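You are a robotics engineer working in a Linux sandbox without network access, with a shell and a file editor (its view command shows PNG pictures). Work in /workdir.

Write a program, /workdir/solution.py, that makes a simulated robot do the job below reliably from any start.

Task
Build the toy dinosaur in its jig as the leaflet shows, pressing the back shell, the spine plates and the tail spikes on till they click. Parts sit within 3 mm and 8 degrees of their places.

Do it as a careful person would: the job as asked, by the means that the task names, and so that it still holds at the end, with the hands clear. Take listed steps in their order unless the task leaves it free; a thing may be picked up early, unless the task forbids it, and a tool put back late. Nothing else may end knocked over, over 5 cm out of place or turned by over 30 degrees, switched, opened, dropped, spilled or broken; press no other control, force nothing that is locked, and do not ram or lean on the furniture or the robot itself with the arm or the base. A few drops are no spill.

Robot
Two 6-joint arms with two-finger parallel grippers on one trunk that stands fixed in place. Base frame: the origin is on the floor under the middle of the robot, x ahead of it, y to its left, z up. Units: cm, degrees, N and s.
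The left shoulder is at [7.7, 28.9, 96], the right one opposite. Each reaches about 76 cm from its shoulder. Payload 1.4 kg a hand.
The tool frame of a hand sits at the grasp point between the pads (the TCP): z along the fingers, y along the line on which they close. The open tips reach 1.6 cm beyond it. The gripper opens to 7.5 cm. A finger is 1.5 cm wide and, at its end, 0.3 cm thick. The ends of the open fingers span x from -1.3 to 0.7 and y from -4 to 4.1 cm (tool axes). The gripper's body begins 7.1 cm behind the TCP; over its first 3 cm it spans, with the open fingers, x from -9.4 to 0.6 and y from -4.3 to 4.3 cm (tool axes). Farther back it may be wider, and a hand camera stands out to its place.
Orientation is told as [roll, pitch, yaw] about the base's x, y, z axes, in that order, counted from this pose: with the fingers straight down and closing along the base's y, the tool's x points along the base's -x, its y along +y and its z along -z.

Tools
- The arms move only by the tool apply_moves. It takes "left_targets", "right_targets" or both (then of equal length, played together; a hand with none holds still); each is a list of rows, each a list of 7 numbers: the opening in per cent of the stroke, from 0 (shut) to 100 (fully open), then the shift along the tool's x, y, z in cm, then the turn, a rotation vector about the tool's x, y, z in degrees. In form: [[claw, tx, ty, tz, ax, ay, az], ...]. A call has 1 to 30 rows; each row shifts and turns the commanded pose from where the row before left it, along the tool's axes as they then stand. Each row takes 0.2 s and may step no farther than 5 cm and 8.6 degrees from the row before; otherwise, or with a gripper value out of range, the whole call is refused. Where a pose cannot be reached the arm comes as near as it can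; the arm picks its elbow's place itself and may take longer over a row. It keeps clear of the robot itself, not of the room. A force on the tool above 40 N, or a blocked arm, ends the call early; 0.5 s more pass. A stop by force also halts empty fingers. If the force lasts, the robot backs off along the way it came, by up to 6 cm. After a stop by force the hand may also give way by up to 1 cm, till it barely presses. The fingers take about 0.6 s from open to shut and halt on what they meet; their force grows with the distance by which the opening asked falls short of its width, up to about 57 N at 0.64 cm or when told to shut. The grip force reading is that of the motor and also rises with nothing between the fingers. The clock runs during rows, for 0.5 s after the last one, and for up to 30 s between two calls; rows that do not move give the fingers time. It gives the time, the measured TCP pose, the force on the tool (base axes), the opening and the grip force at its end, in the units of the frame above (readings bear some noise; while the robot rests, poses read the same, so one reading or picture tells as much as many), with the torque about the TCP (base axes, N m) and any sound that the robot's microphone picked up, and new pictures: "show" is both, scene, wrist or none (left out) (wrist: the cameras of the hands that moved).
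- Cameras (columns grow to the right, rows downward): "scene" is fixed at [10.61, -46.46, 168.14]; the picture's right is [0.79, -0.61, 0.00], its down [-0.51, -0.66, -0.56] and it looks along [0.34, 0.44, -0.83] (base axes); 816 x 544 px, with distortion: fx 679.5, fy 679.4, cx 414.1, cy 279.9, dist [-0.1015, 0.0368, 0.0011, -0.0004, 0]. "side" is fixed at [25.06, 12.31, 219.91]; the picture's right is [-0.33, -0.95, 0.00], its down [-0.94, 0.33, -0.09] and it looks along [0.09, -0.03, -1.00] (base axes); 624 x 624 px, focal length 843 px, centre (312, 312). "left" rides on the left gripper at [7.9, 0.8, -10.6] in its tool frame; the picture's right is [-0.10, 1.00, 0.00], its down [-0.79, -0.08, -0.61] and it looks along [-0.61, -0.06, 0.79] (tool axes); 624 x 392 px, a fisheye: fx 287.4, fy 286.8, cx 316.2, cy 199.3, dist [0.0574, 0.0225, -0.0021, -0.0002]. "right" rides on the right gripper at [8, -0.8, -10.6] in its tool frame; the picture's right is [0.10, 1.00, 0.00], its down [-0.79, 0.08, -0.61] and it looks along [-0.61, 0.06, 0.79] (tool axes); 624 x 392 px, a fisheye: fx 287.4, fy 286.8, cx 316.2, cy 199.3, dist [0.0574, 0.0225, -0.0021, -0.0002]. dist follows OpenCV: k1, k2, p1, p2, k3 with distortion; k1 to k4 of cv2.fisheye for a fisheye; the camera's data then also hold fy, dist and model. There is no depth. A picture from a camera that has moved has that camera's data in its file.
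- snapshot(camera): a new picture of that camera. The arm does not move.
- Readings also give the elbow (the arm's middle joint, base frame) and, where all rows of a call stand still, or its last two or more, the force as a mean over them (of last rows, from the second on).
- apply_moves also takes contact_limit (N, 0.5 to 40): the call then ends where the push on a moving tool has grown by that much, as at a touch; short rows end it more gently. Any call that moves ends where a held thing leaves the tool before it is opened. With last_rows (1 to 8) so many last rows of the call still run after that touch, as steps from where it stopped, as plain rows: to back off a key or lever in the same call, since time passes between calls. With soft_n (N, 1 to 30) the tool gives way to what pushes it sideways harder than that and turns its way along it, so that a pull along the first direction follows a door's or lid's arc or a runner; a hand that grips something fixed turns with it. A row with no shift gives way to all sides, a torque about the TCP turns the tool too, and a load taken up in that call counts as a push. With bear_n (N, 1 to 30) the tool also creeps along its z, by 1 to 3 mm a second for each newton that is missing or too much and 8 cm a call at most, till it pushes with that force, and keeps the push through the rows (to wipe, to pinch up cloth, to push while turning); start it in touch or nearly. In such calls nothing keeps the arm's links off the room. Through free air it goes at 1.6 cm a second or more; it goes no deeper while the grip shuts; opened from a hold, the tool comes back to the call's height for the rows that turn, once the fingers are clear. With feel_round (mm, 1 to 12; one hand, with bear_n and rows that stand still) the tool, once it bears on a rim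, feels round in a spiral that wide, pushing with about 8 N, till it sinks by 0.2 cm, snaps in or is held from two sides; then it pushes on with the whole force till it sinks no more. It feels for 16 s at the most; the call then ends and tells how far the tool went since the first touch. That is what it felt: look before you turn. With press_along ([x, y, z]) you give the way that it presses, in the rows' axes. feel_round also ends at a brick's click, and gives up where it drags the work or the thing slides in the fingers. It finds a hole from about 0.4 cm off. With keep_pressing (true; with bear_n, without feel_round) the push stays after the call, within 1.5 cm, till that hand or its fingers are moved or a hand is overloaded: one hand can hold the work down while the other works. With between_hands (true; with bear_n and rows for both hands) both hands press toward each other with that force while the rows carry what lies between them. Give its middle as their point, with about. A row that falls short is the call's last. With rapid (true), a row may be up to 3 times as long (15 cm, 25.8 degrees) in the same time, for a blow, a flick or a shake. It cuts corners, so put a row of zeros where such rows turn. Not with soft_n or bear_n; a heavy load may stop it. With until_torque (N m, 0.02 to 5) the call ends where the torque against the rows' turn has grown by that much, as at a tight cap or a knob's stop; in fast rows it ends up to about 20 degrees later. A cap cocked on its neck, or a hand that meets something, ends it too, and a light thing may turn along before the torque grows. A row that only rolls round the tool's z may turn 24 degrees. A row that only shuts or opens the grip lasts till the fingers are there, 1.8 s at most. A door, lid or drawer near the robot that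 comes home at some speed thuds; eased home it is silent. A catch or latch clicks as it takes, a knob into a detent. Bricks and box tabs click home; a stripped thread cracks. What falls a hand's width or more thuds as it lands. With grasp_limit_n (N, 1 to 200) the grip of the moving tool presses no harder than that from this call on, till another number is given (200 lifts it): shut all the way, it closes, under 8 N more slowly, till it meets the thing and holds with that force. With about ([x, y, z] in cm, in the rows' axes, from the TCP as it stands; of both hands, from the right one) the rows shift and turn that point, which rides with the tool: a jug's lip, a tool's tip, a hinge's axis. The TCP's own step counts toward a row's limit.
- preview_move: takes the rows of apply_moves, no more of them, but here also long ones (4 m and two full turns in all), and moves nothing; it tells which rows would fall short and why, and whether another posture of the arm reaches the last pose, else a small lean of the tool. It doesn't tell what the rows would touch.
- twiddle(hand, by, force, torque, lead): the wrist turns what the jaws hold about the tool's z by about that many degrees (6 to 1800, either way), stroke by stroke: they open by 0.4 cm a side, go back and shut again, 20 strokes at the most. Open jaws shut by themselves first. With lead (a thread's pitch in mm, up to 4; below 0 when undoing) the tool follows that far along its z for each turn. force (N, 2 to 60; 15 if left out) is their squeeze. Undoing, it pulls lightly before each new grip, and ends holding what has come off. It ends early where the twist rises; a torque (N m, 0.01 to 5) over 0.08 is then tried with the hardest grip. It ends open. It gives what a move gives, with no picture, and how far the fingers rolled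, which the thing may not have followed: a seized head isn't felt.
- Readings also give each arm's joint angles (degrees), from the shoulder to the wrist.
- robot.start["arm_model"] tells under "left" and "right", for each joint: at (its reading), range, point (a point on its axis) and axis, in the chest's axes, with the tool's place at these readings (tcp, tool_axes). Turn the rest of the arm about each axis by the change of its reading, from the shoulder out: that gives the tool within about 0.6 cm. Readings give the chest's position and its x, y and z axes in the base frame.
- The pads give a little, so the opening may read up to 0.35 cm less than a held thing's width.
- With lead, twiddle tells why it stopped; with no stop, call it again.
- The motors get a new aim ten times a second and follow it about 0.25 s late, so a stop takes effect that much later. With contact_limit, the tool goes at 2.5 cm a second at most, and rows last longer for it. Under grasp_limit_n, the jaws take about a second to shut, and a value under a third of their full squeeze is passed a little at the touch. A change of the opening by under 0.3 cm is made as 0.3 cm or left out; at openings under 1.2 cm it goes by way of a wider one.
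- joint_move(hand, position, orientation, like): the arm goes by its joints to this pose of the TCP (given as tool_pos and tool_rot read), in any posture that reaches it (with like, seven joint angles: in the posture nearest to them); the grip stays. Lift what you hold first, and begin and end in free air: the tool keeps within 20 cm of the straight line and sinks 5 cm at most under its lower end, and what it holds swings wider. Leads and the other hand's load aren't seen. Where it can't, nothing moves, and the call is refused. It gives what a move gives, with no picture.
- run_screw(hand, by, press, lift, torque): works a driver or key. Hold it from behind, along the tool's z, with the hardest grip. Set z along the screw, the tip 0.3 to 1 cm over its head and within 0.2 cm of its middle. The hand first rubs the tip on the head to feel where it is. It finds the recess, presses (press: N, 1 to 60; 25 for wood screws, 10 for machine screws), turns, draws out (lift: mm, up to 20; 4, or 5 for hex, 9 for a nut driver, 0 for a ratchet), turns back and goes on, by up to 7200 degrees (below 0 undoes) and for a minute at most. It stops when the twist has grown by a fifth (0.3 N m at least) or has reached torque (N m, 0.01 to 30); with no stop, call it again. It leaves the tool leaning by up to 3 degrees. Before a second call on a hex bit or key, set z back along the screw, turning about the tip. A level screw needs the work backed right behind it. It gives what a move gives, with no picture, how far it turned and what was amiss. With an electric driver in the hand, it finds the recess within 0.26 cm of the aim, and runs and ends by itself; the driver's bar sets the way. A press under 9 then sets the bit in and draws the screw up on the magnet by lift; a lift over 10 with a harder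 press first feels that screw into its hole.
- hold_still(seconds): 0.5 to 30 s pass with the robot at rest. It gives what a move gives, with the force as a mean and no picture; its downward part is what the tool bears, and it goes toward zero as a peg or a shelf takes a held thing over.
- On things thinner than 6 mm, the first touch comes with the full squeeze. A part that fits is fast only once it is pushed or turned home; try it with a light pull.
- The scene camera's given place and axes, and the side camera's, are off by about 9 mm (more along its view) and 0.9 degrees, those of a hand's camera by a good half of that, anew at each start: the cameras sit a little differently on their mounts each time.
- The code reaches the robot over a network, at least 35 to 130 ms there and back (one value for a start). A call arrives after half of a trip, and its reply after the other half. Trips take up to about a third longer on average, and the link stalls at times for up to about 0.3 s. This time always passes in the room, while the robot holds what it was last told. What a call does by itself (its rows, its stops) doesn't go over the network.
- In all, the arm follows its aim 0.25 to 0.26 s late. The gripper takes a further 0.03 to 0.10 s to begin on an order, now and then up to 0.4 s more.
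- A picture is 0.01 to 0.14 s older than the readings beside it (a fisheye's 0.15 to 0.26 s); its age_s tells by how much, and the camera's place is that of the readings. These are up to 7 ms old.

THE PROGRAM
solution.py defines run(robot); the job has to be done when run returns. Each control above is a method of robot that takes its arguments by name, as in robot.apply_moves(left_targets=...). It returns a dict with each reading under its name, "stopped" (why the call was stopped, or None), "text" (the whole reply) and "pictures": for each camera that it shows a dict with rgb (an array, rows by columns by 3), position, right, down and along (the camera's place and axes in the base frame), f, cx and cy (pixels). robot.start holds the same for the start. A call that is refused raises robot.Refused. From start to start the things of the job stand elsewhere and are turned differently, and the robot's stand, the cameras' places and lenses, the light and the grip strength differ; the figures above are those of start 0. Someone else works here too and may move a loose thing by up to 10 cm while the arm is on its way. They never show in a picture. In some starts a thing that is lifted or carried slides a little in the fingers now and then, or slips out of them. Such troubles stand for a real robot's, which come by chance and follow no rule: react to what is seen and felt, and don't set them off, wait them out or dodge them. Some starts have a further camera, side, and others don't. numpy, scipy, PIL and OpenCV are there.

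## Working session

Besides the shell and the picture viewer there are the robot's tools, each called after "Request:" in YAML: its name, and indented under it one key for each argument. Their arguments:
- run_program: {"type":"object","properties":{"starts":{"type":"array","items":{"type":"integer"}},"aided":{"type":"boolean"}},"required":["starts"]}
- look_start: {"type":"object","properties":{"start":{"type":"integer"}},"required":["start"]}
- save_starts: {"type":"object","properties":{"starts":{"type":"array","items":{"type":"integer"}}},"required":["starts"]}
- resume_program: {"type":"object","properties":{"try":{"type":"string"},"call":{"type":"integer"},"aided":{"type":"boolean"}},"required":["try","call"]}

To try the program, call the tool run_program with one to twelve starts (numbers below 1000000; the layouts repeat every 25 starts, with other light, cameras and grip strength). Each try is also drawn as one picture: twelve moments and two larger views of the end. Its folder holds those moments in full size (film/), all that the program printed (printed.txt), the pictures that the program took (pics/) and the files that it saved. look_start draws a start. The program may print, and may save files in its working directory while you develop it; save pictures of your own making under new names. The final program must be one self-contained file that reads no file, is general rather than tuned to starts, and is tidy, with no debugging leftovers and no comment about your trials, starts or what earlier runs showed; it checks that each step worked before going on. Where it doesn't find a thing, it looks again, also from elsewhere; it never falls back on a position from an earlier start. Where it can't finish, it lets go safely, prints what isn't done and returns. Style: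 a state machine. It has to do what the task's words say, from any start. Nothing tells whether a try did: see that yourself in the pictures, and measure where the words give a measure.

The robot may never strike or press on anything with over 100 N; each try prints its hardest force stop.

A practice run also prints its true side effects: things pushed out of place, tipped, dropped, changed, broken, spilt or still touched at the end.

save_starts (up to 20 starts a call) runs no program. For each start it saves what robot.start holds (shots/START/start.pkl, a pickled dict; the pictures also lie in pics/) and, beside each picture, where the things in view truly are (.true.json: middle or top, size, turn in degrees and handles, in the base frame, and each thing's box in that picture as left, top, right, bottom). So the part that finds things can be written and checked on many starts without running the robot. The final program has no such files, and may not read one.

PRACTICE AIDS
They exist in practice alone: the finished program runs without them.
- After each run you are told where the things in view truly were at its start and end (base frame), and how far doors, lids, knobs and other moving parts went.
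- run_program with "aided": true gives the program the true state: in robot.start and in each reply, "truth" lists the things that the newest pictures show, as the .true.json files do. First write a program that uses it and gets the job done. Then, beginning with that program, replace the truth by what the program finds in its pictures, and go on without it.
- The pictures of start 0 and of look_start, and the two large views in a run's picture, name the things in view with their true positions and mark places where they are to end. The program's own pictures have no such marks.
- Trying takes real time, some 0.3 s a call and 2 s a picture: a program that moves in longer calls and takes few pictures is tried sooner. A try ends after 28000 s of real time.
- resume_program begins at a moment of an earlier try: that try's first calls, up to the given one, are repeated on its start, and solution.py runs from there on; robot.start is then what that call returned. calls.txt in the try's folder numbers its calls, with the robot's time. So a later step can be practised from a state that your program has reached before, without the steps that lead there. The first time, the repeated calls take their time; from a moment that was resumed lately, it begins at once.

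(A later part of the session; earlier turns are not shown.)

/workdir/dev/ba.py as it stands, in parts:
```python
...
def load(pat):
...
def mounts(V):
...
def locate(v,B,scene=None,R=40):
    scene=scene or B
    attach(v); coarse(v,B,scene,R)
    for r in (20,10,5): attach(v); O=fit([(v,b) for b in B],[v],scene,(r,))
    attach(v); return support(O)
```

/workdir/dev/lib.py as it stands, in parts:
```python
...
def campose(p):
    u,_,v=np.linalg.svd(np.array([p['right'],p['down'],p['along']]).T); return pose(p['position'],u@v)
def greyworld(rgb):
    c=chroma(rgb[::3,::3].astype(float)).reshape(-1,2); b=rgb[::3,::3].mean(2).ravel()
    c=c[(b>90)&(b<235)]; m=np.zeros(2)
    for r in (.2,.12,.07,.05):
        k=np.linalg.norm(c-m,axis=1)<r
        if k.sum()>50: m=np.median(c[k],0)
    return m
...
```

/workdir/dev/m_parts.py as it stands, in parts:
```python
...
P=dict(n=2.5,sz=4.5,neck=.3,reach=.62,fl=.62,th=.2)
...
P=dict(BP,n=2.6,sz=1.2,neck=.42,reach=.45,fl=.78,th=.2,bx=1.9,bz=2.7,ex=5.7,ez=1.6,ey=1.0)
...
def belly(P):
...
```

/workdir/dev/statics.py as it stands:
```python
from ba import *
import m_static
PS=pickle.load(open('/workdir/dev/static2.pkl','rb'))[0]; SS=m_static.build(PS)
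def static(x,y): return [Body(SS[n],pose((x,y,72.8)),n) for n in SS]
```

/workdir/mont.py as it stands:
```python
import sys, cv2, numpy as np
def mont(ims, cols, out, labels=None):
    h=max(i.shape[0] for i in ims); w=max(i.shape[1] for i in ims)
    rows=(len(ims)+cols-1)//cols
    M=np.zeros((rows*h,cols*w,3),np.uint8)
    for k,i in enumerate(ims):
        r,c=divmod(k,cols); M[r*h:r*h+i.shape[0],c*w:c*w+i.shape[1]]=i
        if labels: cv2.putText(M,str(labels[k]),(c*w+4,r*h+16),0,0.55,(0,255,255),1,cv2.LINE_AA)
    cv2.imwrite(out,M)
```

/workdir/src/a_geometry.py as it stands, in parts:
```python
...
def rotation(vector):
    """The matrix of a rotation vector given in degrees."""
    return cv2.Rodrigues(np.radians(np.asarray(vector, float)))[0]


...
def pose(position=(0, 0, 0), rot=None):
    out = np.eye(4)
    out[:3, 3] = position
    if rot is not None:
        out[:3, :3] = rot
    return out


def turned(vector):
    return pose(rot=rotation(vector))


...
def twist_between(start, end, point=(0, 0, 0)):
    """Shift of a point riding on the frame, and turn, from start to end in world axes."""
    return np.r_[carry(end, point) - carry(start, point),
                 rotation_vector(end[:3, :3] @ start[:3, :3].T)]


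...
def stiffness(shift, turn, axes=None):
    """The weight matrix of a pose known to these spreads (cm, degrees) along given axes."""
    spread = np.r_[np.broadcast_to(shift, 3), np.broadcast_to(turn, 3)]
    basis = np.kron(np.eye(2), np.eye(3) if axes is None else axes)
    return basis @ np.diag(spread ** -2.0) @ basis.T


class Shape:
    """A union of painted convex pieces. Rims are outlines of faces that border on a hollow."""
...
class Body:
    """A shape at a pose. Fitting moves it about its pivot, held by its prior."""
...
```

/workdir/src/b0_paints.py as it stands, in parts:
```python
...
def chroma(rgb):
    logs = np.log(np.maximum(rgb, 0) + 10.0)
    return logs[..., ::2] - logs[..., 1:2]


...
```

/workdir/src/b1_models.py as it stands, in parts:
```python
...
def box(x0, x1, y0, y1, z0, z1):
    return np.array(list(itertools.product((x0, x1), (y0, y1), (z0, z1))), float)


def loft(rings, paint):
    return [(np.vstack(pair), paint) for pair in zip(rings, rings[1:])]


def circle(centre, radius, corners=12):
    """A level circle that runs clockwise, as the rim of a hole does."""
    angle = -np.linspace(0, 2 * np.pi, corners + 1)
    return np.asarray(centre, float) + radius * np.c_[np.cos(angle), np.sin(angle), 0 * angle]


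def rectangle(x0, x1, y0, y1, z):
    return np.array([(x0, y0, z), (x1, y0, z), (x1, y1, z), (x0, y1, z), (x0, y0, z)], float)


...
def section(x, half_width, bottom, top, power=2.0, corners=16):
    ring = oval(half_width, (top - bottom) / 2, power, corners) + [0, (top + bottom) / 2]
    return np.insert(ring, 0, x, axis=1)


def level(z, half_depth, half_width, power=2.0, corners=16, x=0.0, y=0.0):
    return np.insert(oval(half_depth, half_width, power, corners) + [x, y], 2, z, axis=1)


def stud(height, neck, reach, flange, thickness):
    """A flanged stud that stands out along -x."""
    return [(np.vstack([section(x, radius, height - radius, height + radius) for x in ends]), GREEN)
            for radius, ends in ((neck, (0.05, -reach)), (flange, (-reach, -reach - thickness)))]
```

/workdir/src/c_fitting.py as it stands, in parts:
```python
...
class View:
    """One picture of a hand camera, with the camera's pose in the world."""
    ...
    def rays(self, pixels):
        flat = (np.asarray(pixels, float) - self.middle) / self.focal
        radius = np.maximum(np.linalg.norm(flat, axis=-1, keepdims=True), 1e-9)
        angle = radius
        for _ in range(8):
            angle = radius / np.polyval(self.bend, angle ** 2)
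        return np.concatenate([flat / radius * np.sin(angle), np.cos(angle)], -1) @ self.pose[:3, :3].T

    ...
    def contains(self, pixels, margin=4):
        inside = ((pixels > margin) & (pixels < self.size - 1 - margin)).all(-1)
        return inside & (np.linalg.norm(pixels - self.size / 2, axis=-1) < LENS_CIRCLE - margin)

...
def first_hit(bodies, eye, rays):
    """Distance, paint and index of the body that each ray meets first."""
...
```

View /workdir/v/a.png

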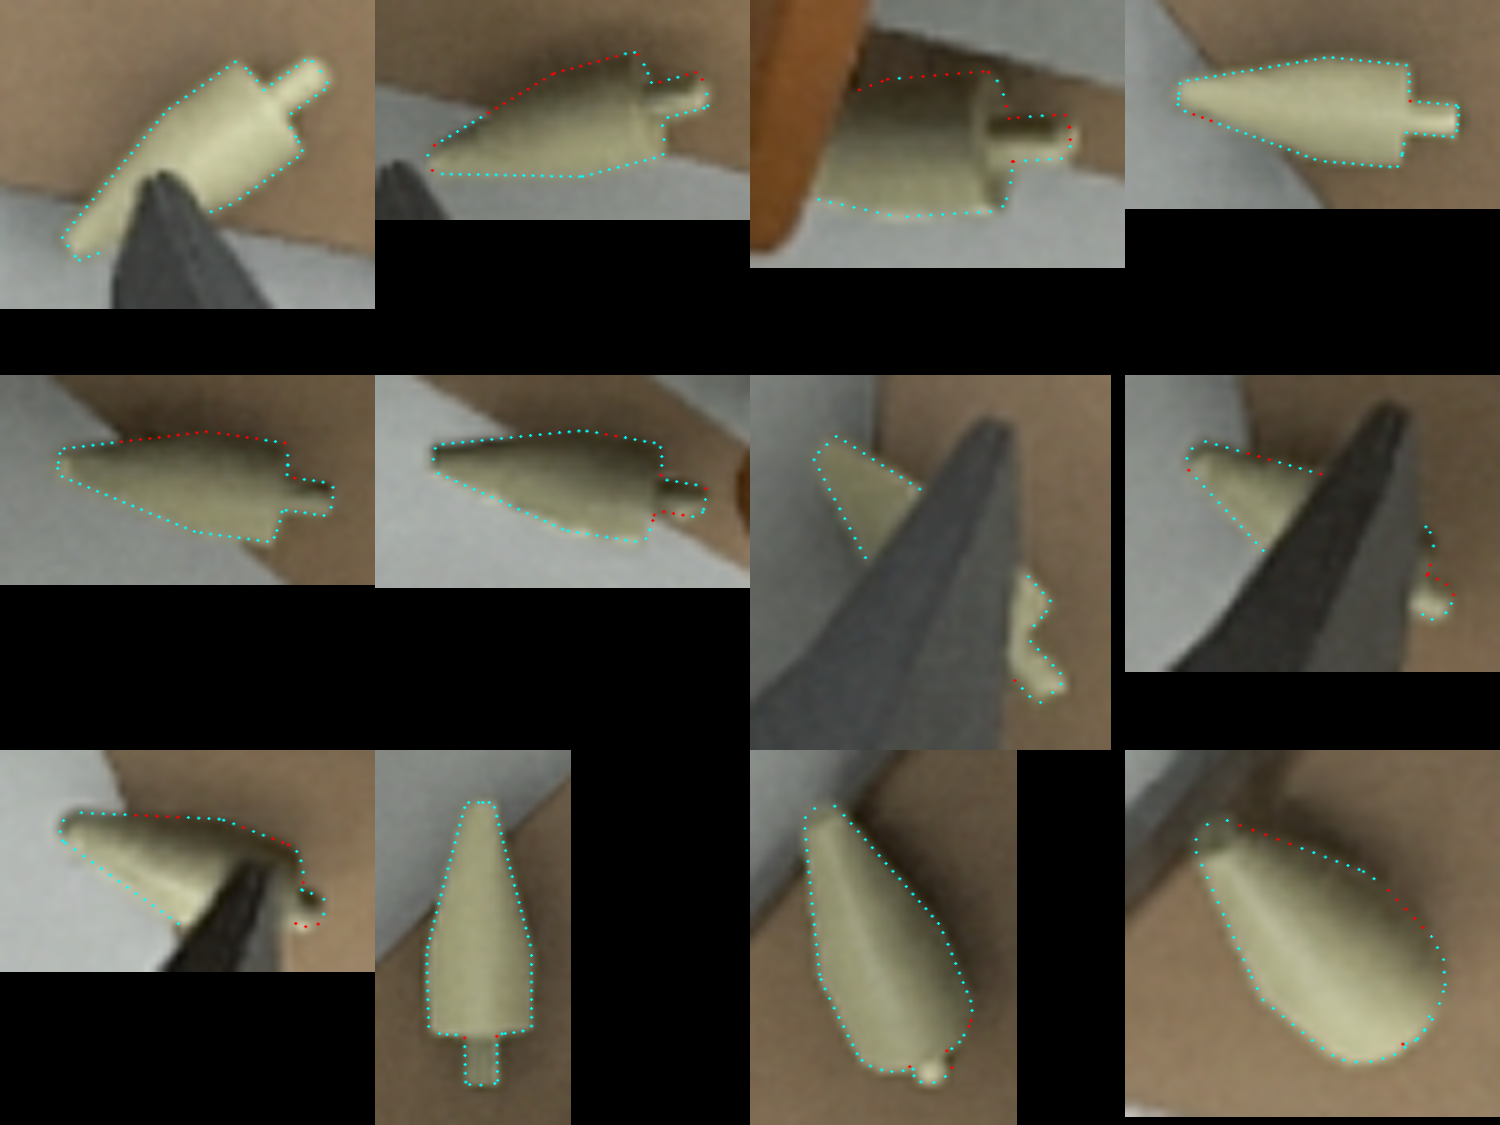

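```bash
cd /workdir && cat >> src/b1_models.py <<'E'


def boss(x, z, paint):
    return np.vstack([level(h, 0.93, 0.48, 2.9, 12, x) for h in (z, z - 1.2)]), paint


def slot(x, z):
    return rectangle(x - 0.43, x + 0.43, -0.18, 0.18, z)[::-1], Z


def mirrored(points):
    return [np.asarray(points, float) * [x, y, 1] for x in (1, -1) for y in (1, -1)]


def flat(points, z=0.0):
    return np.insert(np.asarray(points, float), 2, z, axis=1)


def make_bench():
    """Jig, mat and racks. The origin lies on the mat under the cradle; the head end is +y."""
    jig = [(box(-2.6, 2.6, -6.87, 6.87, 1, 3.8), WHITE), (box(-5.44, 5.44, -19.46, 15.96, 0, 1), BLUE),
           (box(-4.71, -3.3, 10.22, 14.23, 1, 1.01), WHITE), (box(-4.71, -3.3, -18.02, -14.01, 1, 1.01), WHITE)]
    jig_rims = [(rectangle(-2.6, 2.6, -6.87, 6.87, 3.8), Z)]
    for half, y0, y1 in ((1.65, 11.04, 13.51), (2.19, -17.99, -14.33)):
        jig.append((box(-half, half, y0, y1, 1, 4.2), WHITE))
        jig += [(box(side * half, side * (half - 0.35), y0, y1, 4.2, 4.69), WHITE) for side in (1, -1)]
        top = rectangle(0.35 - half, half - 0.35, y0, y1, 4.2)
        jig_rims += [(top[:2], Z), (top[2:4], Z)]
    racks = [(3.5, 11.98, -42.75, -23.77), (-3, 0, -40.75, -24.76)]
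    rack_rims = [(rectangle(*rack, 1.2), Z) for rack in racks]
    rack_rims += [(circle((-1.5, -38.76 + 4 * k, 1.2), 0.26), Z) for k in range(4)]
    mat = [(box(*MAT_EDGES, TABLE_Z, 0), MAT), (box(-17.04, -15.61, -45.78, -36.77, 0, 0.01), WHITE)]
    return [Body(Shape(jig, jig_rims), np.eye(4), "jig"), Body(Shape(mat), np.eye(4), "mat"),
            Body(Shape([(box(*rack, 0, 1.2), WHITE) for rack in racks], rack_rims), np.eye(4), "racks")]


def make_belly():
    """The origin is the middle of the top face; x runs along the shell."""
    stations = [(4.37, 2.71, 2.6), (5.22, 2.6, 2.42), (5.98, 2.25, 2.24), (6.54, 1.79, 1.87), (6.8, 1.24, 1.38)]
    notch = 0.88

    def wall(x, width, depth, z):
        return x, width * (1 - (z / depth) ** 3.8) ** (1 / 3.8), -z

    keel = [wall(*s, notch + (s[2] - notch) * share) for s in stations for share in (0, 0.3, 0.6, 0.85, 0.97)]
    edge = [(3.61, 2.71, 2.6)] + stations
    corner = [wall(*s, z) for s in edge for z in (0, notch)] + [*box(3.61, 6.8, 0.51, 0.51, -notch, 0)[::1]]
    pieces = [np.vstack(mirrored(keel)), box(-2.79, 2.79, -2.7, 2.7, -notch, 0), *mirrored(corner)]
    middle = [(2.11, 0), (2.11, 2.34), (2.79, 2.34), (2.79, 2.7), (0, 2.7)]
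    end = [(3.61, 2.34), (4.39, 2.34), (4.39, 1.09), (6.44, 1.09), (6.44, 0.51), (6.8, 0.51),
           *[s[:2] for s in edge[::-1]], (3.61, 2.34)]
    rims = [(line[::way], Z) for face in (middle, end) for line, way in zip(mirrored(flat(face)), (1, -1, -1, 1))]
    rims += [(circle(centre, 0.23), Z) for centre in mirrored((*PEG, 0))]
    return Shape([(piece, CREAM) for piece in pieces], rims)


def make_back():
    """The origin is the middle of the face that meets the belly."""
    plan = np.vstack(mirrored(flat([(0.675, 1), (0.778, 0.957), (0.937, 0.718), (0.985, 0.533), (1, 0.4)])))
    rings = [plan * [a, b, 0] + Z * z for z, a, b in ((0, 6.79, 2.68), (0.78, 6.8, 2.66), (1.56, 6.53, 2.52),
                                                      (2.27, 5.93, 2.0), (3.05, 4.12, 1.3), (3.5, 2.13, 0.43))]
    pegs = [(np.vstack([level(z, 0.2, 0.2, 2, 8, x, y) for z in (0.1, -0.6)]), TEAL)
            for x, y, _ in mirrored((*PEG, 0))]
    return Shape(loft(rings[:4], TEAL) + [(np.vstack(rings[3:]), TEAL)] + pegs
                 + [boss(*s, TEAL) for s in BACK_SLOTS], [slot(*s) for s in BACK_SLOTS])


def make_leg():
    """The origin lies under the flat inner face; x points to the toes."""
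    rings = [level(z, a, b, 2.6, 20, a) for z, a, b in (
        (0, 0.96, 1.14), (0.1, 0.98, 1.18), (1.39, 0.77, 0.89), (2.33, 0.8, 0.97), (3.56, 0.885, 1.29),
        (4.67, 0.885, 1.29), (5.35, 0.705, 0.98), (5.7, 0.39, 0.4))]
    return Shape([(np.vstack(rings[a:b]), GREEN) for a, b in ((0, 3), (2, 4), (3, 6), (5, 8))]
                 + stud(4.35, 0.35, 0.54, 0.62, 0.21))


def make_head():
    """The origin lies under the face that carries the stud; x points to the snout."""
    rings = [section(*s, 2.83, 20) for s in (
        (0, 1.19, 0, 2.58), (2.08, 1.0, 0.32, 2.42), (3.63, 0.865, 0.38, 2.12), (4.89, 1.07, 0, 2.24),
        (6.41, 0.915, 0.05, 1.75), (7.48, 0.63, 0.15, 1.27), (7.81, 0.24, 0.44, 0.97))]
    return Shape([(np.vstack(rings[a:b]), GREEN) for a, b in ((0, 2), (1, 3), (2, 4), (3, 5), (4, 7))]
                 + stud(1.05, 0.45, 0.52, 0.775, 0.2) + [boss(*NECK_SLOT, GREEN)], [slot(*NECK_SLOT)])


def make_tail():
    """The origin lies under the face that carries the stud; x points to the club."""
    rings = [section(*s, 20) for s in (
        (0, 1.185, 0, 2.59, 2.85), (3.23, 1.005, 0.03, 2.14, 2.85), (6.21, 0.825, 0.04, 1.57, 2.85),
        (7.27, 1.595, 0, 1.45, 4.8), (11.22, 1.595, 0, 1.47, 4.8), (12.07, 0.7, 0.37, 1.13, 4.8),
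        (12.19, 0.25, 0.51, 0.93, 4.8))]
    return Shape([(np.vstack(rings[a:b]), GREEN) for a, b in ((0, 3), (2, 4), (3, 7))]
                 + stud(1.05, 0.45, 0.52, 0.775, 0.2) + [boss(*s, GREEN) for s in TAIL_SLOTS],
                 [slot(*s) for s in TAIL_SLOTS] + [(circle(hole, 0.225), Z) for hole in CLUB_HOLES])


def make_plate(half_width, height, paint):
    """The origin is the middle of the shoulder over the tab; x runs along the plate."""
    edge = [(0.7, 0.15, 0), (half_width, 0.15, 0.466 * height), (0.16, 0.15, height)]
    face = [(0.64, 0.25, 0.06), (half_width - 0.08, 0.25, 0.466 * height), (0.11, 0.25, height - 0.08)]
    return Shape([(np.vstack(mirrored(edge + face)), paint), (box(-0.4, 0.4, -0.15, 0.15, -0.7, 0.1), paint)])


def make_spike():
    """The origin is the middle of the shoulder over the pin."""
    body = np.vstack([level(z, r, r) for z, r in ((0, 0.6), (0.9, 0.6), (2.58, 0.15))])
    return Shape([(body, CREAM), (np.vstack([level(z, 0.2, 0.2, 2, 8) for z in (0.1, -0.63)]), CREAM)])


TABLE_Z = -0.8
MAT_EDGES = (-17.46, 15.42, -47.21, 38.73)
PEG = (1.3, 1.6)
BACK_SLOTS = [(4.8, 3.12), (2.4, 3.52), (0, 3.62), (-2.4, 3.52), (-4.8, 3.12)]
NECK_SLOT = (1.71, 2.68)
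TAIL_SLOTS = [(1.61, 2.6), (4.3, 2.14)]
CLUB_HOLES = [(x, y, 1.41) for x in (8.11, 10.51) for y in (0.9, -0.9)]
SHAPES = {"belly": make_belly(), "back": make_back(), "leg": make_leg(), "head": make_head(),
          "tail": make_tail(), "spike": make_spike(), "small plate": make_plate(0.94, 1.89, YELLOW),
          "medium plate": make_plate(1.05, 2.45, ORANGE), "large plate": make_plate(1.1, 2.96, RED)}
E
cd dev && cat > truth.py <<'E'
from ba import *
def things(start):
    seen={}
    for f in glob.glob(f'/workdir/shots/{start}/pics/*.true.json'):
        d=json.load(open(f))
        for t in (d if isinstance(d,list) else d.get('things',d)): seen[(t['name'],tuple(t['centre']))]=t
    return list(seen.values())
KIND={'back shell':'back','belly shell':'belly','dinosaur leg':'leg','dinosaur head':'head','dinosaur tail':'tail','small spine plate':'small plate','medium spine plate':'medium plate','large spine plate':'large plate'}
def jig_of(start):
    T=things(start); P=np.array([t['centre'] for t in T if 'plate' in t['name']])
    L=[t for t in T if t['name']=='large spine plate']
    if L: return np.array([L[0]['centre'][0]-10.5,L[0]['centre'][1]+30.75,72.8])
    return np.array([P[:,0].max()-10.5,P[:,1].max()-5+30.75,72.8])
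if __name__=='__main__':
    for s in range(25):
        T=things(s); j=jig_of(s)
        print(s,j[:2],len(T),' '.join('%s(%.0f,%.0f%s)'%(KIND[t['name']][:2],t['centre'][0]-j[0],t['centre'][1]-j[1],' t%d'%t['tilt'] if t['tilt'] else '') for t in sorted(T,key=lambda t:t['name']) if 'plate' not in t['name']))
E
python3 truth.py
```

```text
0 [46.    4.75] 16 ba(1,28) be(-16,26) he(-11,-24) le(-2,42 t93) le(13,5) le(-6,46) le(-9,35) ta(-11,-13)
1 [41.    9.75] 16 ba(19,31 t3) be(-9,33) he(-12,-32) le(-16,35) le(-1,40) le(-13,13) le(14,10) ta(-17,-9)
2 [51.    4.75] 16 ba(12,36) be(0,25) he(-8,-45) le(-8,40) le(-13,15) le(11,3) le(-3,35) ta(-11,-13)
3 [36.   14.75] 16 ba(17,31 t10) be(-1,34) he(14,-20) le(-17,34) le(11,15) le(-4,21) le(-13,13) ta(-11,-13)
4 [41.   14.75] 16 ba(14,30) be(-11,46) he(8,-50 t7) le(-3,24) le(-14,5) le(-14,22) le(10,16) ta(12,-9)
5 [46.    9.75] 16 ba(17,32 t12) be(0,25) he(-13,-31) le(-16,23) le(-16,44) le(-10,13) le(14,9) ta(-11,-13)
6 [46.    4.75] 16 ba(14,33) be(-11,8) he(8,-50 t7) le(-17,31) le(-13,18) le(-4,40) le(-3,20) ta(-10,-15)
7 [51.   14.75] 16 ba(10,32) be(0,25) he(-6,-47 t3) le(-10,29) le(-10,8) le(-16,32) le(-13,19) ta(-14,-13)
8 [51.   14.75] 16 ba(19,28 t4) be(-7,25) he(-16,-26) le(-15,17) le(-13,7) le(-15,38) le(-6,42 t78) ta(-11,-13)
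9 [36.   -0.25] 16 ba(3,45) be(14,33) he(-12,-18) le(8,21) le(12,22) le(11,9) le(11,3) ta(14,-28)
10 [36.   -0.25] 16 ba(12,29) be(1,35) he(-15,-23) le(-12,19) le(9,1) le(10,16) le(-12,29) ta(-14,-8)
11 [36.    9.75] 16 ba(12,27) be(-11,12) he(-8,-32) le(0,30) le(-17,28) le(13,4) le(10,14) ta(-11,-11)
12 [46.    9.75] 16 ba(19,26 t4) be(0,25) he(20,-34) le(-12,23) le(-8,32) le(-8,42 t78) le(-12,9) ta(-11,-13)
13 [ 41.   -15.25] 16 ba(10,26) be(-16,15) he(-14,-29) le(-14,2) le(4,29) le(-12,42 t88) le(25,22) ta(-9,-16)
14 [41.   14.75] 16 ba(11,29) be(-1,30) he(-10,-38) le(-14,30) le(1,45) le(23,22) le(-14,14) ta(-16,-10)
15 [46.    9.75] 16 ba(18,24 t3) be(1,30) he(-16,-36) le(-1,42) le(-18,35) le(-16,21) le(-10,13) ta(-16,-12)
16 [46.   19.75] 16 ba(15,32) be(-2,30) he(-16,-26) le(-16,33) le(-13,9) le(23,21) le(-13,1) ta(-14,-14)
17 [51.    9.75] 16 ba(18,32 t4) be(0,25) he(-9,-44) le(-13,9) le(-2,44) le(-11,18) le(19,23) ta(-15,-8)
18 [36.    9.75] 16 ba(15,26) be(12,-0) he(-1,-48 t9) le(2,24) le(-19,36) le(-12,10) le(-5,21) ta(-11,-13)
19 [36.   19.75] 16 ba(20,31) be(-0,39 t8) he(30,-37) le(-9,11) le(-15,3) le(1,24) le(13,1) ta(-14,-15)
20 [36.   19.75] 16 ba(4,25) be(-12,29) he(-10,-44) le(-16,3) le(-2,36) le(-8,18) le(21,24) ta(-11,-13)
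21 [51.    9.75] 16 ba(14,25) be(0,25) he(2,-49 t8) le(-6,19) le(-6,42 t78) le(7,36) le(-16,15) ta(11,-16)
22 [46.   19.75] 16 ba(11,24) be(-3,35) he(-6,-48 t90) le(24,27) le(-9,25) le(-14,8) le(-17,2) ta(-13,-12)
23 [41.    4.75] 16 ba(13,22) be(-0,32) he(-7,-44) le(-10,17) le(3,19) le(-15,36) le(-4,45) ta(-9,-28)
24 [36.    9.75] 16 ba(-7,42 t4) be(0,25) he(-10,-44) le(-6,28) le(-15,21) le(-15,30) le(10,30) ta(10,-11)
```

```bash
cd /workdir/dev && cat >> truth.py <<'E'
PL=[('small plate',0,5),('large plate',0,0),('medium plate',0,-5),('small plate',0,-10),('medium plate',-5.5,5),('small plate',-5.5,0),('small plate',-5.5,-5),('medium plate',-5.5,-10)]
def true_bodies(start,tilted=False):
    j=jig_of(start); out=[]
    for t in things(start):
        k=KIND[t['name']]
        if t['tilt'] and not tilted: continue
        yaw=t['yaw']+dict(leg=90,head=180).get(k,0); S=SHAPES[k]
        b=Body(S,pose(np.array(t['centre'])-j,rotation(Z*yaw))@pose(-S.centre),k); b.tilt=t['tilt']; out.append(b)
    return out
def start_views(start):
    d=pickle.load(open(f'/workdir/shots/{start}/start.pkl','rb')); V=[]
    for side in ('left','right'):
        p=d['pictures'][side]; v=View(p,pose(-jig_of(start))@campose(p),greyworld(p['rgb'])); v.r=d; v.side=side; v.read=campose(p); v.prior=(v.pose.copy(),stiffness(1.5,4)); v.name=f'{start}{side[0]}'; V.append(v)
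    mounts(V); return V
def render(v,bodies,stride=2):
    g=np.stack(np.meshgrid(np.arange(0,624,stride),np.arange(0,392,stride)),-1).astype(float)
    d,p,w=first_hit(bodies+v.blockers,v.eye,v.rays(g.reshape(-1,2)))
    p=p.reshape(g.shape[:2]); p[~v.contains(g)]=-2
    return d.reshape(g.shape[:2]),p,w.reshape(g.shape[:2])
E
cat > c_samples.py <<'E'
from truth import *
B=make_bench(); out={}; ims=[]
for s in range(25):
    parts=true_bodies(s)
    for v in start_views(s):
        sup=locate(v,B+parts,R=50)
        d,p,w=render(v,B+parts); ok=(ndimage.minimum_filter(p,3)==ndimage.maximum_filter(p,3))
        rgb=cv2.blur(v.image,(2,2))[::2,::2]
        out[v.name]=dict(sup=sup,gw=v.balance,pose=v.pose,S={k:rgb[ok&(p==k)] for k in range(-1,10)},err=twist_between(v.prior[0],v.pose,v.pivot))
        c=lambda k: np.median(chroma(out[v.name]['S'][k]),0) if len(out[v.name]['S'][k])>5 else np.array([np.nan]*2)
        print(v.name,'%.2f'%sup,'gw',v.balance.round(2),*[n+str((c(k)-c(MAT)*(k!=MAT)).round(2)) for n,k in (('mat',MAT),('bl',BLUE),('wh',WHITE),('gr',GREEN),('dk',DARK))],int(np.median(out[v.name]['S'][MAT].mean(1))),out[v.name]['err'].round(1))
pickle.dump(out,open('samples.pkl','wb'))
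E
time python3 c_samples.py
```

```text
0l 0.72 gw [-0.09  0.  ] mat[ 0.12 -0.23] bl[-0.35  0.42] wh[-0.2  0.2] gr[-0.67 -0.13] dk[-0.2   0.23] 113 [-1.  -0.4  0.3 -0.6 -1.2  2.3]
0r 0.66 gw [ 0.02 -0.06] mat[ 0.22 -0.26] bl[-0.36  0.43] wh[-0.21  0.21] gr[-0.64 -0.11] dk[-0.2   0.21] 114 [-0.6  0.1 -0.2  0.2  0.1  0.8]
1l 0.75 gw [ 0.   -0.02] mat[ 0.2  -0.27] bl[-0.33  0.41] wh[-0.19  0.22] gr[-0.64 -0.11] dk[-0.21  0.27] 130 [ 0.3 -0.3 -0.6 -0.1 -1.5  1.9]
1r 0.68 gw [-0.02 -0.06] mat[ 0.18 -0.29] bl[-0.34  0.42] wh[-0.2   0.23] gr[-0.62 -0.1 ] dk[-0.21  0.24] 118 [-0.7  0.  -0.  -1.2 -0.6  1.8]
2l 0.67 gw [ 0.01 -0.07] mat[ 0.22 -0.29] bl[-0.35  0.44] wh[-0.2   0.22] gr[-0.65 -0.13] dk[-0.19  0.24] 136 [-0.6 -1.4  0.6 -4.5 -3.5  2.4]
2r 0.67 gw [ 0.01 -0.08] mat[ 0.21 -0.29] bl[-0.36  0.44] wh[-0.21  0.23] gr[-0.66 -0.13] dk[-0.19  0.22] 104 [-0.   0.2 -0.8  0.8  0.3  3.6]
3l 0.71 gw [ 0.04 -0.04] mat[ 0.25 -0.27] bl[-0.32  0.4 ] wh[-0.21  0.21] gr[-0.67 -0.14] dk[-0.2   0.25] 128 [-0.3  0.3  0.   0.4 -3.4 -0. ]
3r 0.65 gw [ 0.   -0.04] mat[ 0.18 -0.24] bl[-0.33  0.39] wh[-0.18  0.22] gr[-0.59 -0.09] dk[-0.19  0.22] 145 [ 0.8  0.3 -0.3  2.2 -0.7  4.1]
4l 0.72 gw [-0.   -0.05] mat[ 0.19 -0.31] bl[-0.31  0.4 ] wh[-0.18  0.24] gr[-0.62 -0.14] dk[-0.21  0.29] 148 [ 0.4  0.7 -0.7  1.8  3.3  1.9]
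4r 0.65 gw [-0.04 -0.04] mat[ 0.16 -0.27] bl[-0.32  0.39] wh[-0.17  0.25] gr[-0.6 -0.1] dk[-0.22  0.27] 157 [ 0.6 -0.1 -0.3 -1.1 -1.2 -1.5]
5l 0.62 gw [-0.01 -0.01] mat[ 0.17 -0.24] bl[-0.32  0.4 ] wh[-0.19  0.21] gr[-0.61 -0.1 ] dk[-0.18  0.24] 153 [-0.6  0.5  0.6  2.4  0.3  0.3]
5r 0.68 gw [-0.03 -0.01] mat[ 0.15 -0.21] bl[-0.33  0.39] wh[-0.19  0.21] gr[-0.59 -0.13] dk[-0.18  0.2 ] 149 [-0.3 -0.4 -0.2 -3.2 -3.2  0.3]
6l 0.65 gw [ 0.   -0.03] mat[ 0.21 -0.29] bl[-0.33  0.42] wh[-0.2   0.22] gr[-0.65 -0.11] dk[-0.22  0.3 ] 124 [-0.7  0.7  0.6  1.6  2.4 -3.2]
6r 0.68 gw [ 0.05 -0.05] mat[ 0.25 -0.3 ] bl[-0.34  0.42] wh[-0.2   0.23] gr[-0.6  -0.06] dk[-0.22  0.29] 126 [-0.2  0.5 -0.5  1.6  0.9  2.1]
7l 0.72 gw [ 0.03 -0.06] mat[ 0.24 -0.33] bl[-0.33  0.42] wh[-0.2   0.23] gr[-0.64 -0.12] dk[-0.2   0.28] 116 [-0.   0.   0.2 -1.8 -0.9  3.6]
7r 0.68 gw [ 0.05 -0.08] mat[ 0.26 -0.32] bl[-0.33  0.42] wh[-0.21  0.23] gr[-0.51 -0.02] dk[-0.2   0.26] 142 [-0.1 -0.8  1.3 -0.1  2.7 -3.5]
8l 0.66 gw [ 0.01 -0.05] mat[ 0.2  -0.28] bl[-0.32  0.4 ] wh[-0.2   0.25] gr[-0.64 -0.12] dk[-0.2   0.27] 157 [-0.2  1.3  0.6  0.6  2.6  2.9]
8r 0.66 gw [ 0.02 -0.06] mat[ 0.23 -0.31] bl[-0.34  0.43] wh[-0.2   0.25] gr[-0.6 -0.1] dk[-0.21  0.28] 108 [-0.4 -0.4 -0.1 -3.   0.1  0.1]
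9l 0.68 gw [ 0.01 -0.02] mat[ 0.2  -0.24] bl[-0.31  0.39] wh[-0.19  0.22] gr[-0.63 -0.13] dk[-0.19  0.23] 138 [-1.  -0.4  0.7 -3.2 -2.1  1.8]
9r 0.69 gw [-0.01 -0.05] mat[ 0.18 -0.25] bl[-0.34  0.4 ] wh[-0.19  0.22] gr[-0.6  -0.16] dk[-0.18  0.21] 147 [-0.7 -0.1 -0.6  1.4 -2.1  0.9]
10l 0.71 gw [ 0.   -0.06] mat[ 0.22 -0.31] bl[-0.33  0.4 ] wh[-0.2  0.2] gr[-0.67 -0.12] dk[-0.23  0.28] 116 [ 0.8  1.4 -0.5  3.5  2.6  0.5]
10r 0.73 gw [ 0.04 -0.1 ] mat[ 0.26 -0.35] bl[-0.33  0.4 ] wh[-0.21  0.23] gr[-0.59 -0.16] dk[-0.22  0.28] 100 [ 0.3  0.1 -0.6 -1.9  2.3  0.2]
11l 0.74 gw [ 0.01 -0.05] mat[ 0.22 -0.3 ] bl[-0.33  0.41] wh[-0.2   0.21] gr[-0.64 -0.1 ] dk[-0.22  0.28] 103 [-0.6  0.1  0.7  0.6 -0.7 -0.5]
11r 0.74 gw [-0.04 -0.03] mat[ 0.16 -0.26] bl[-0.33  0.39] wh[-0.2   0.22] gr[-0.56 -0.05] dk[-0.21  0.26] 117 [ 0.  -1.2 -0.1 -1.6  4.4 -0.6]
12l 0.65 gw [-0.01  0.01] mat[ 0.19 -0.22] bl[-0.33  0.41] wh[-0.19  0.21] gr[-0.64 -0.13] dk[-0.14  0.19] 143 [-0.9 -0.2  0.   1.8 -2.2 -4.3]
12r 0.64 gw [-0.01 -0.03] mat[ 0.17 -0.23] bl[-0.32  0.4 ] wh[-0.17  0.23] gr[-0.6  -0.08] dk[-0.18  0.2 ] 173 [-0.2  0.4  0.   0.7 -0.9 -2. ]
13l 0.64 gw [-0.01 -0.05] mat[ 0.18 -0.28] bl[-0.32  0.4 ] wh[-0.19  0.23] gr[-0.62 -0.12] dk[-0.19  0.25] 147 [-0.3  1.  -0.4  0.9  2.9  0.7]
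13r 0.73 gw [ 0.   -0.03] mat[ 0.2  -0.27] bl[-0.33  0.42] wh[-0.2   0.24] gr[-0.62 -0.09] dk[-0.2   0.25] 148 [-0.9 -0.9  0.2 -2.3 -2.5 -2.3]
14l 0.70 gw [-0.02 -0.06] mat[ 0.18 -0.3 ] bl[-0.3   0.39] wh[-0.18  0.22] gr[-0.55 -0.05] dk[-0.2   0.26] 141 [ 0.2  0.5 -0.2  1.9 -0.1  1.1]
14r 0.66 gw [ 0.01 -0.09] mat[ 0.22 -0.34] bl[-0.32  0.41] wh[-0.2   0.24] gr[-0.59 -0.07] dk[-0.2   0.26] 145 [ 0.3  0.5 -0.6 -0.5  0.   0.3]
15l 0.64 gw [ 0.   -0.07] mat[ 0.19 -0.29] bl[-0.32  0.4 ] wh[-0.19  0.28] gr[-0.59 -0.09] dk[-0.18  0.24] 163 [-0.1  0.4  0.3  1.9  0.3 -5.6]
15r 0.57 gw [-0.01 -0.08] mat[ 0.18 -0.3 ] bl[-0.32  0.41] wh[-0.18  0.27] gr[-0.63 -0.11] dk[-0.17  0.22] 155 [-0.7 -1.3  0.2 -2.4 -4.8 -3. ]
16l 0.72 gw [ 0.02 -0.08] mat[ 0.24 -0.33] bl[-0.33  0.42] wh[-0.2   0.21] gr[-0.63 -0.1 ] dk[-0.21  0.26] 102 [-0.6  0.4  0.1  1.8 -1.   2.2]
16r 0.67 gw [ 0.09 -0.13] mat[ 0.3  -0.38] bl[-0.34  0.43] wh[-0.21  0.24] gr[-0.59 -0.08] dk[-0.21  0.26] 130 [ 0.3  0.1  0.6 -1.8 -0.3  0.1]
17l 0.71 gw [-0.03  0.02] mat[ 0.17 -0.21] bl[-0.34  0.42] wh[-0.18  0.21] gr[-0.61 -0.07] dk[-0.19  0.24] 153 [ 1.1 -0.9 -1.2 -2.4 -0.7  2.3]
17r 0.68 gw [-0.01  0.  ] mat[ 0.19 -0.22] bl[-0.34  0.41] wh[-0.19  0.22] gr[-0.63 -0.1 ] dk[-0.19  0.23] 124 [ 0.2  0.5 -0.6  1.9  3.2  3.4]
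18l 0.70 gw [ 0.06 -0.11] mat[ 0.26 -0.35] bl[-0.32  0.41] wh[-0.19  0.22] gr[-0.62 -0.1 ] dk[-0.2   0.26] 134 [ 0.1 -0.3 -0.6 -0.3 -1.1 -1.2]
18r 0.72 gw [ 0.01 -0.07] mat[ 0.22 -0.29] bl[-0.33  0.4 ] wh[-0.21  0.22] gr[-0.52 -0.  ] dk[-0.2   0.24] 111 [ 0.4 -0.6 -0.1 -0.2 -2.5  2.1]
19l 0.74 gw [ 0.07 -0.11] mat[ 0.29 -0.38] bl[-0.33  0.41] wh[-0.2   0.22] gr[-0.66 -0.11] dk[-0.23  0.3 ] 107 [-0.4  0.   0.4 -1.6 -1.7  2.3]
19r 0.71 gw [-0.04 -0.05] mat[ 0.18 -0.3 ] bl[-0.34  0.41] wh[-0.21  0.23] gr[-0.51 -0.02] dk[-0.23  0.29] 107 [ 0.3  0.1  0.4 -1.  -1.   1.4]
20l 0.65 gw [ 0.01 -0.07] mat[ 0.22 -0.32] bl[-0.32  0.4 ] wh[-0.19  0.22] gr[-0.65 -0.13] dk[-0.21  0.27] 121 [-0.5  0.3  0.5 -0.4  2.9  1. ]
20r 0.76 gw [-0.01 -0.1 ] mat[ 0.2  -0.35] bl[-0.33  0.41] wh[-0.21  0.23] gr[-0.58 -0.09] dk[-0.21  0.27] 120 [ 0.5 -0.2 -0.6  0.8  0.4 -1. ]
21l 0.65 gw [-0.04 -0.  ] mat[ 0.16 -0.21] bl[-0.32  0.39] wh[-0.16  0.21] gr[-0.6  -0.15] dk[-0.21  0.26] 184 [-0.8 -0.3  1.7 -0.3 -0.4  5.1]
21r 0.67 gw [-0.06  0.03] mat[ 0.13 -0.17] bl[-0.32  0.38] wh[-0.16  0.19] gr[-0.57 -0.07] dk[-0.2   0.23] 148 [-0.2 -0.7  0.8 -1.3 -3.5 -1. ]
22l 0.71 gw [-0.01 -0.06] mat[ 0.19 -0.29] bl[-0.33  0.41] wh[-0.19  0.21] gr[-0.59 -0.07] dk[-0.19  0.24] 140 [ 0.4 -0.3  0.3 -1.1 -4.   2.5]
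22r 0.66 gw [-0.01 -0.05] mat[ 0.19 -0.28] bl[-0.33  0.42] wh[-0.19  0.24] gr[-0.61 -0.09] dk[-0.2   0.25] 133 [ 0.1 -0.4  0.7 -2.2 -1.  -1.2]
23l 0.73 gw [ 0.   -0.04] mat[ 0.2  -0.27] bl[-0.31  0.39] wh[-0.2   0.23] gr[-0.65 -0.13] dk[-0.19  0.24] 150 [-0.5 -0.4 -0.   0.7 -2.5 -3.1]
23r 0.65 gw [-0.02 -0.04] mat[ 0.16 -0.25] bl[-0.31  0.38] wh[-0.18  0.22] gr[-0.6 -0.1] dk[-0.19  0.21] 137 [-0.7 -0.4 -0.1 -2.  -0.3  0.8]
24l 0.73 gw [-0.01 -0.04] mat[ 0.2  -0.29] bl[-0.33  0.41] wh[-0.2   0.24] gr[-0.64 -0.13] dk[-0.2   0.27] 130 [-0.  -0.3 -0.8 -2.1 -4.3  1.4]
24r 0.71 gw [-0.01 -0.03] mat[ 0.19 -0.26] bl[-0.31  0.39] wh[-0.2   0.23] gr[-0.61 -0.13] dk[-0.2   0.26] 135 [-0.3  0.4 -0.1  0.6 -1.6  0.8]
real	0m32.552s
user	0m30.213s
sys	0m1.987s
```

```bash
cd /workdir/dev && cat > c_samples2.py <<'E'
from truth import *
B=make_bench(); out=pickle.load(open('samples.pkl','rb'))
S={k:[] for k in range(-1,10)}
def add(Sv):
    if len(Sv[MAT])<200: return
    bal=np.median(chroma(Sv[MAT]),0)-[.2,-.24]; g=np.exp(-np.array([bal[0],0,bal[1]])); br=130/np.median(Sv[MAT].mean(1))
    for k in S:
        a=Sv[k]; 
        if len(a)>600: a=a[np.random.choice(len(a),600,False)]
        S[k].append(np.c_[(a+10)*g-10,a.mean(1)*br])
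for o in out.values(): add(o['S'])
poses={}
for start,pats in ((7,['006_start7/x*.pkl']),(11,['006_start11/x*.pkl','007_start11/x*spikeA.pkl','007_start11/x*wide.pkl'])):
    parts=true_bodies(start)
    if start==11: parts.append(Body(SHAPES['spike'],pose(np.array([45.356,-35.882,73.4])-jig_of(11),rotation(Z*-132))@turned(Y*90),'spike'))
    for pat in pats:
        V=load(pat); mounts(V)
        for v in V:
            v.pose=pose(-jig_of(start))@v.pose; v.prior=(v.pose.copy(),stiffness(1.5,4))
            sup=locate(v,B+parts,R=50)
            if sup<.55: continue
            poses[pat[:-6]+v.name]=v.pose
            d,p,w=render(v,B+parts); ok=(ndimage.minimum_filter(p,3)==ndimage.maximum_filter(p,3))
            rgb=cv2.blur(v.image,(2,2))[::2,::2]; add({k:rgb[ok&(p==k)] for k in range(-1,10)})
S={k:np.vstack(a) for k,a in S.items()}; pickle.dump(S,open('samples2.pkl','wb')); print(len(poses))
E
time python3 c_samples2.py; cat > c_plot.py <<'E'
from lib import *
S=pickle.load(open('samples2.pkl','rb')); ims=[]
names=dict(zip(range(-1,10),'other mat blue white green teal cream yellow orange red dark'.split()))
for k,a in S.items():
    c=chroma(a[:,:3]); im=np.zeros((360,360,3),np.uint8)+40
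    for t in np.arange(-1.5,1.6,.5):
        q=int(180+t*120); im[q%360]=im[:,q%360]=70 if t else 120
    px=(np.c_[180+c[:,0]*120,120-c[:,1]*120]).astype(int).clip(0,359)
    H=np.zeros((360,360)); np.add.at(H,(px[:,1],px[:,0]),1); C=np.zeros((360,360,3)); np.add.at(C,(px[:,1],px[:,0]),a[:,2::-1])
    m=H>0; im[m]=np.clip(C[m]/H[m][:,None]*1.3,0,255); im[H>np.sort(H[m])[::-1][np.searchsorted(np.cumsum(np.sort(H[m])[::-1]),.6*len(c))]]=255; ims.append(im)
    print(names[k],len(a),np.median(c,0),np.percentile(c,[5,95],axis=0).T.ravel(),np.percentile(a[:,3],[1,10,50,90,99]).round())
mont(ims,4,'../v/a.png',list(names.values()))
E
python3 c_plot.py
```

```text
126
other 105600 [-0.005 -0.002] [-0.044  0.059 -0.07   0.048] [ 20.  78. 159. 229. 301.]
mat 105600 [ 0.2  -0.24] [ 0.172  0.222 -0.282 -0.192] [ 57.  96. 130. 152. 186.]
blue 79197 [-0.135  0.17 ] [-0.17  -0.053  0.112  0.21 ] [ 31.  80. 135. 164. 197.]
white 96993 [ 0.001 -0.023] [-0.029  0.046 -0.076  0.029] [ 56.  83. 198. 257. 318.]
green 75679 [-0.413 -0.381] [-0.532 -0.226 -0.494 -0.221] [ 24.  43.  84. 144. 186.]
teal 33715 [-0.521 -0.092] [-0.654 -0.296 -0.145 -0.035] [ 33.  51.  84. 117. 162.]
cream 42809 [ 0.031 -0.233] [-0.01   0.14  -0.426 -0.114] [ 53.  84. 180. 245. 277.]
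yellow 9187 [ 0.155 -0.893] [ 0.125  0.18  -1.169 -0.61 ] [ 54.  74. 110. 160. 201.]
orange 10932 [ 0.496 -0.578] [ 0.359  0.55  -0.788 -0.285] [ 47.  62.  91. 130. 245.]
red 3590 [ 0.752 -0.069] [ 0.504  0.953 -0.123 -0.029] [ 39.  55.  82. 120. 149.]
dark 105600 [-0.001  0.003] [-0.037  0.066 -0.074  0.061] [ 10.  31.  53. 161. 264.]
real	1m9.536s
user	1m6.454s
sys	0m2.660s
```

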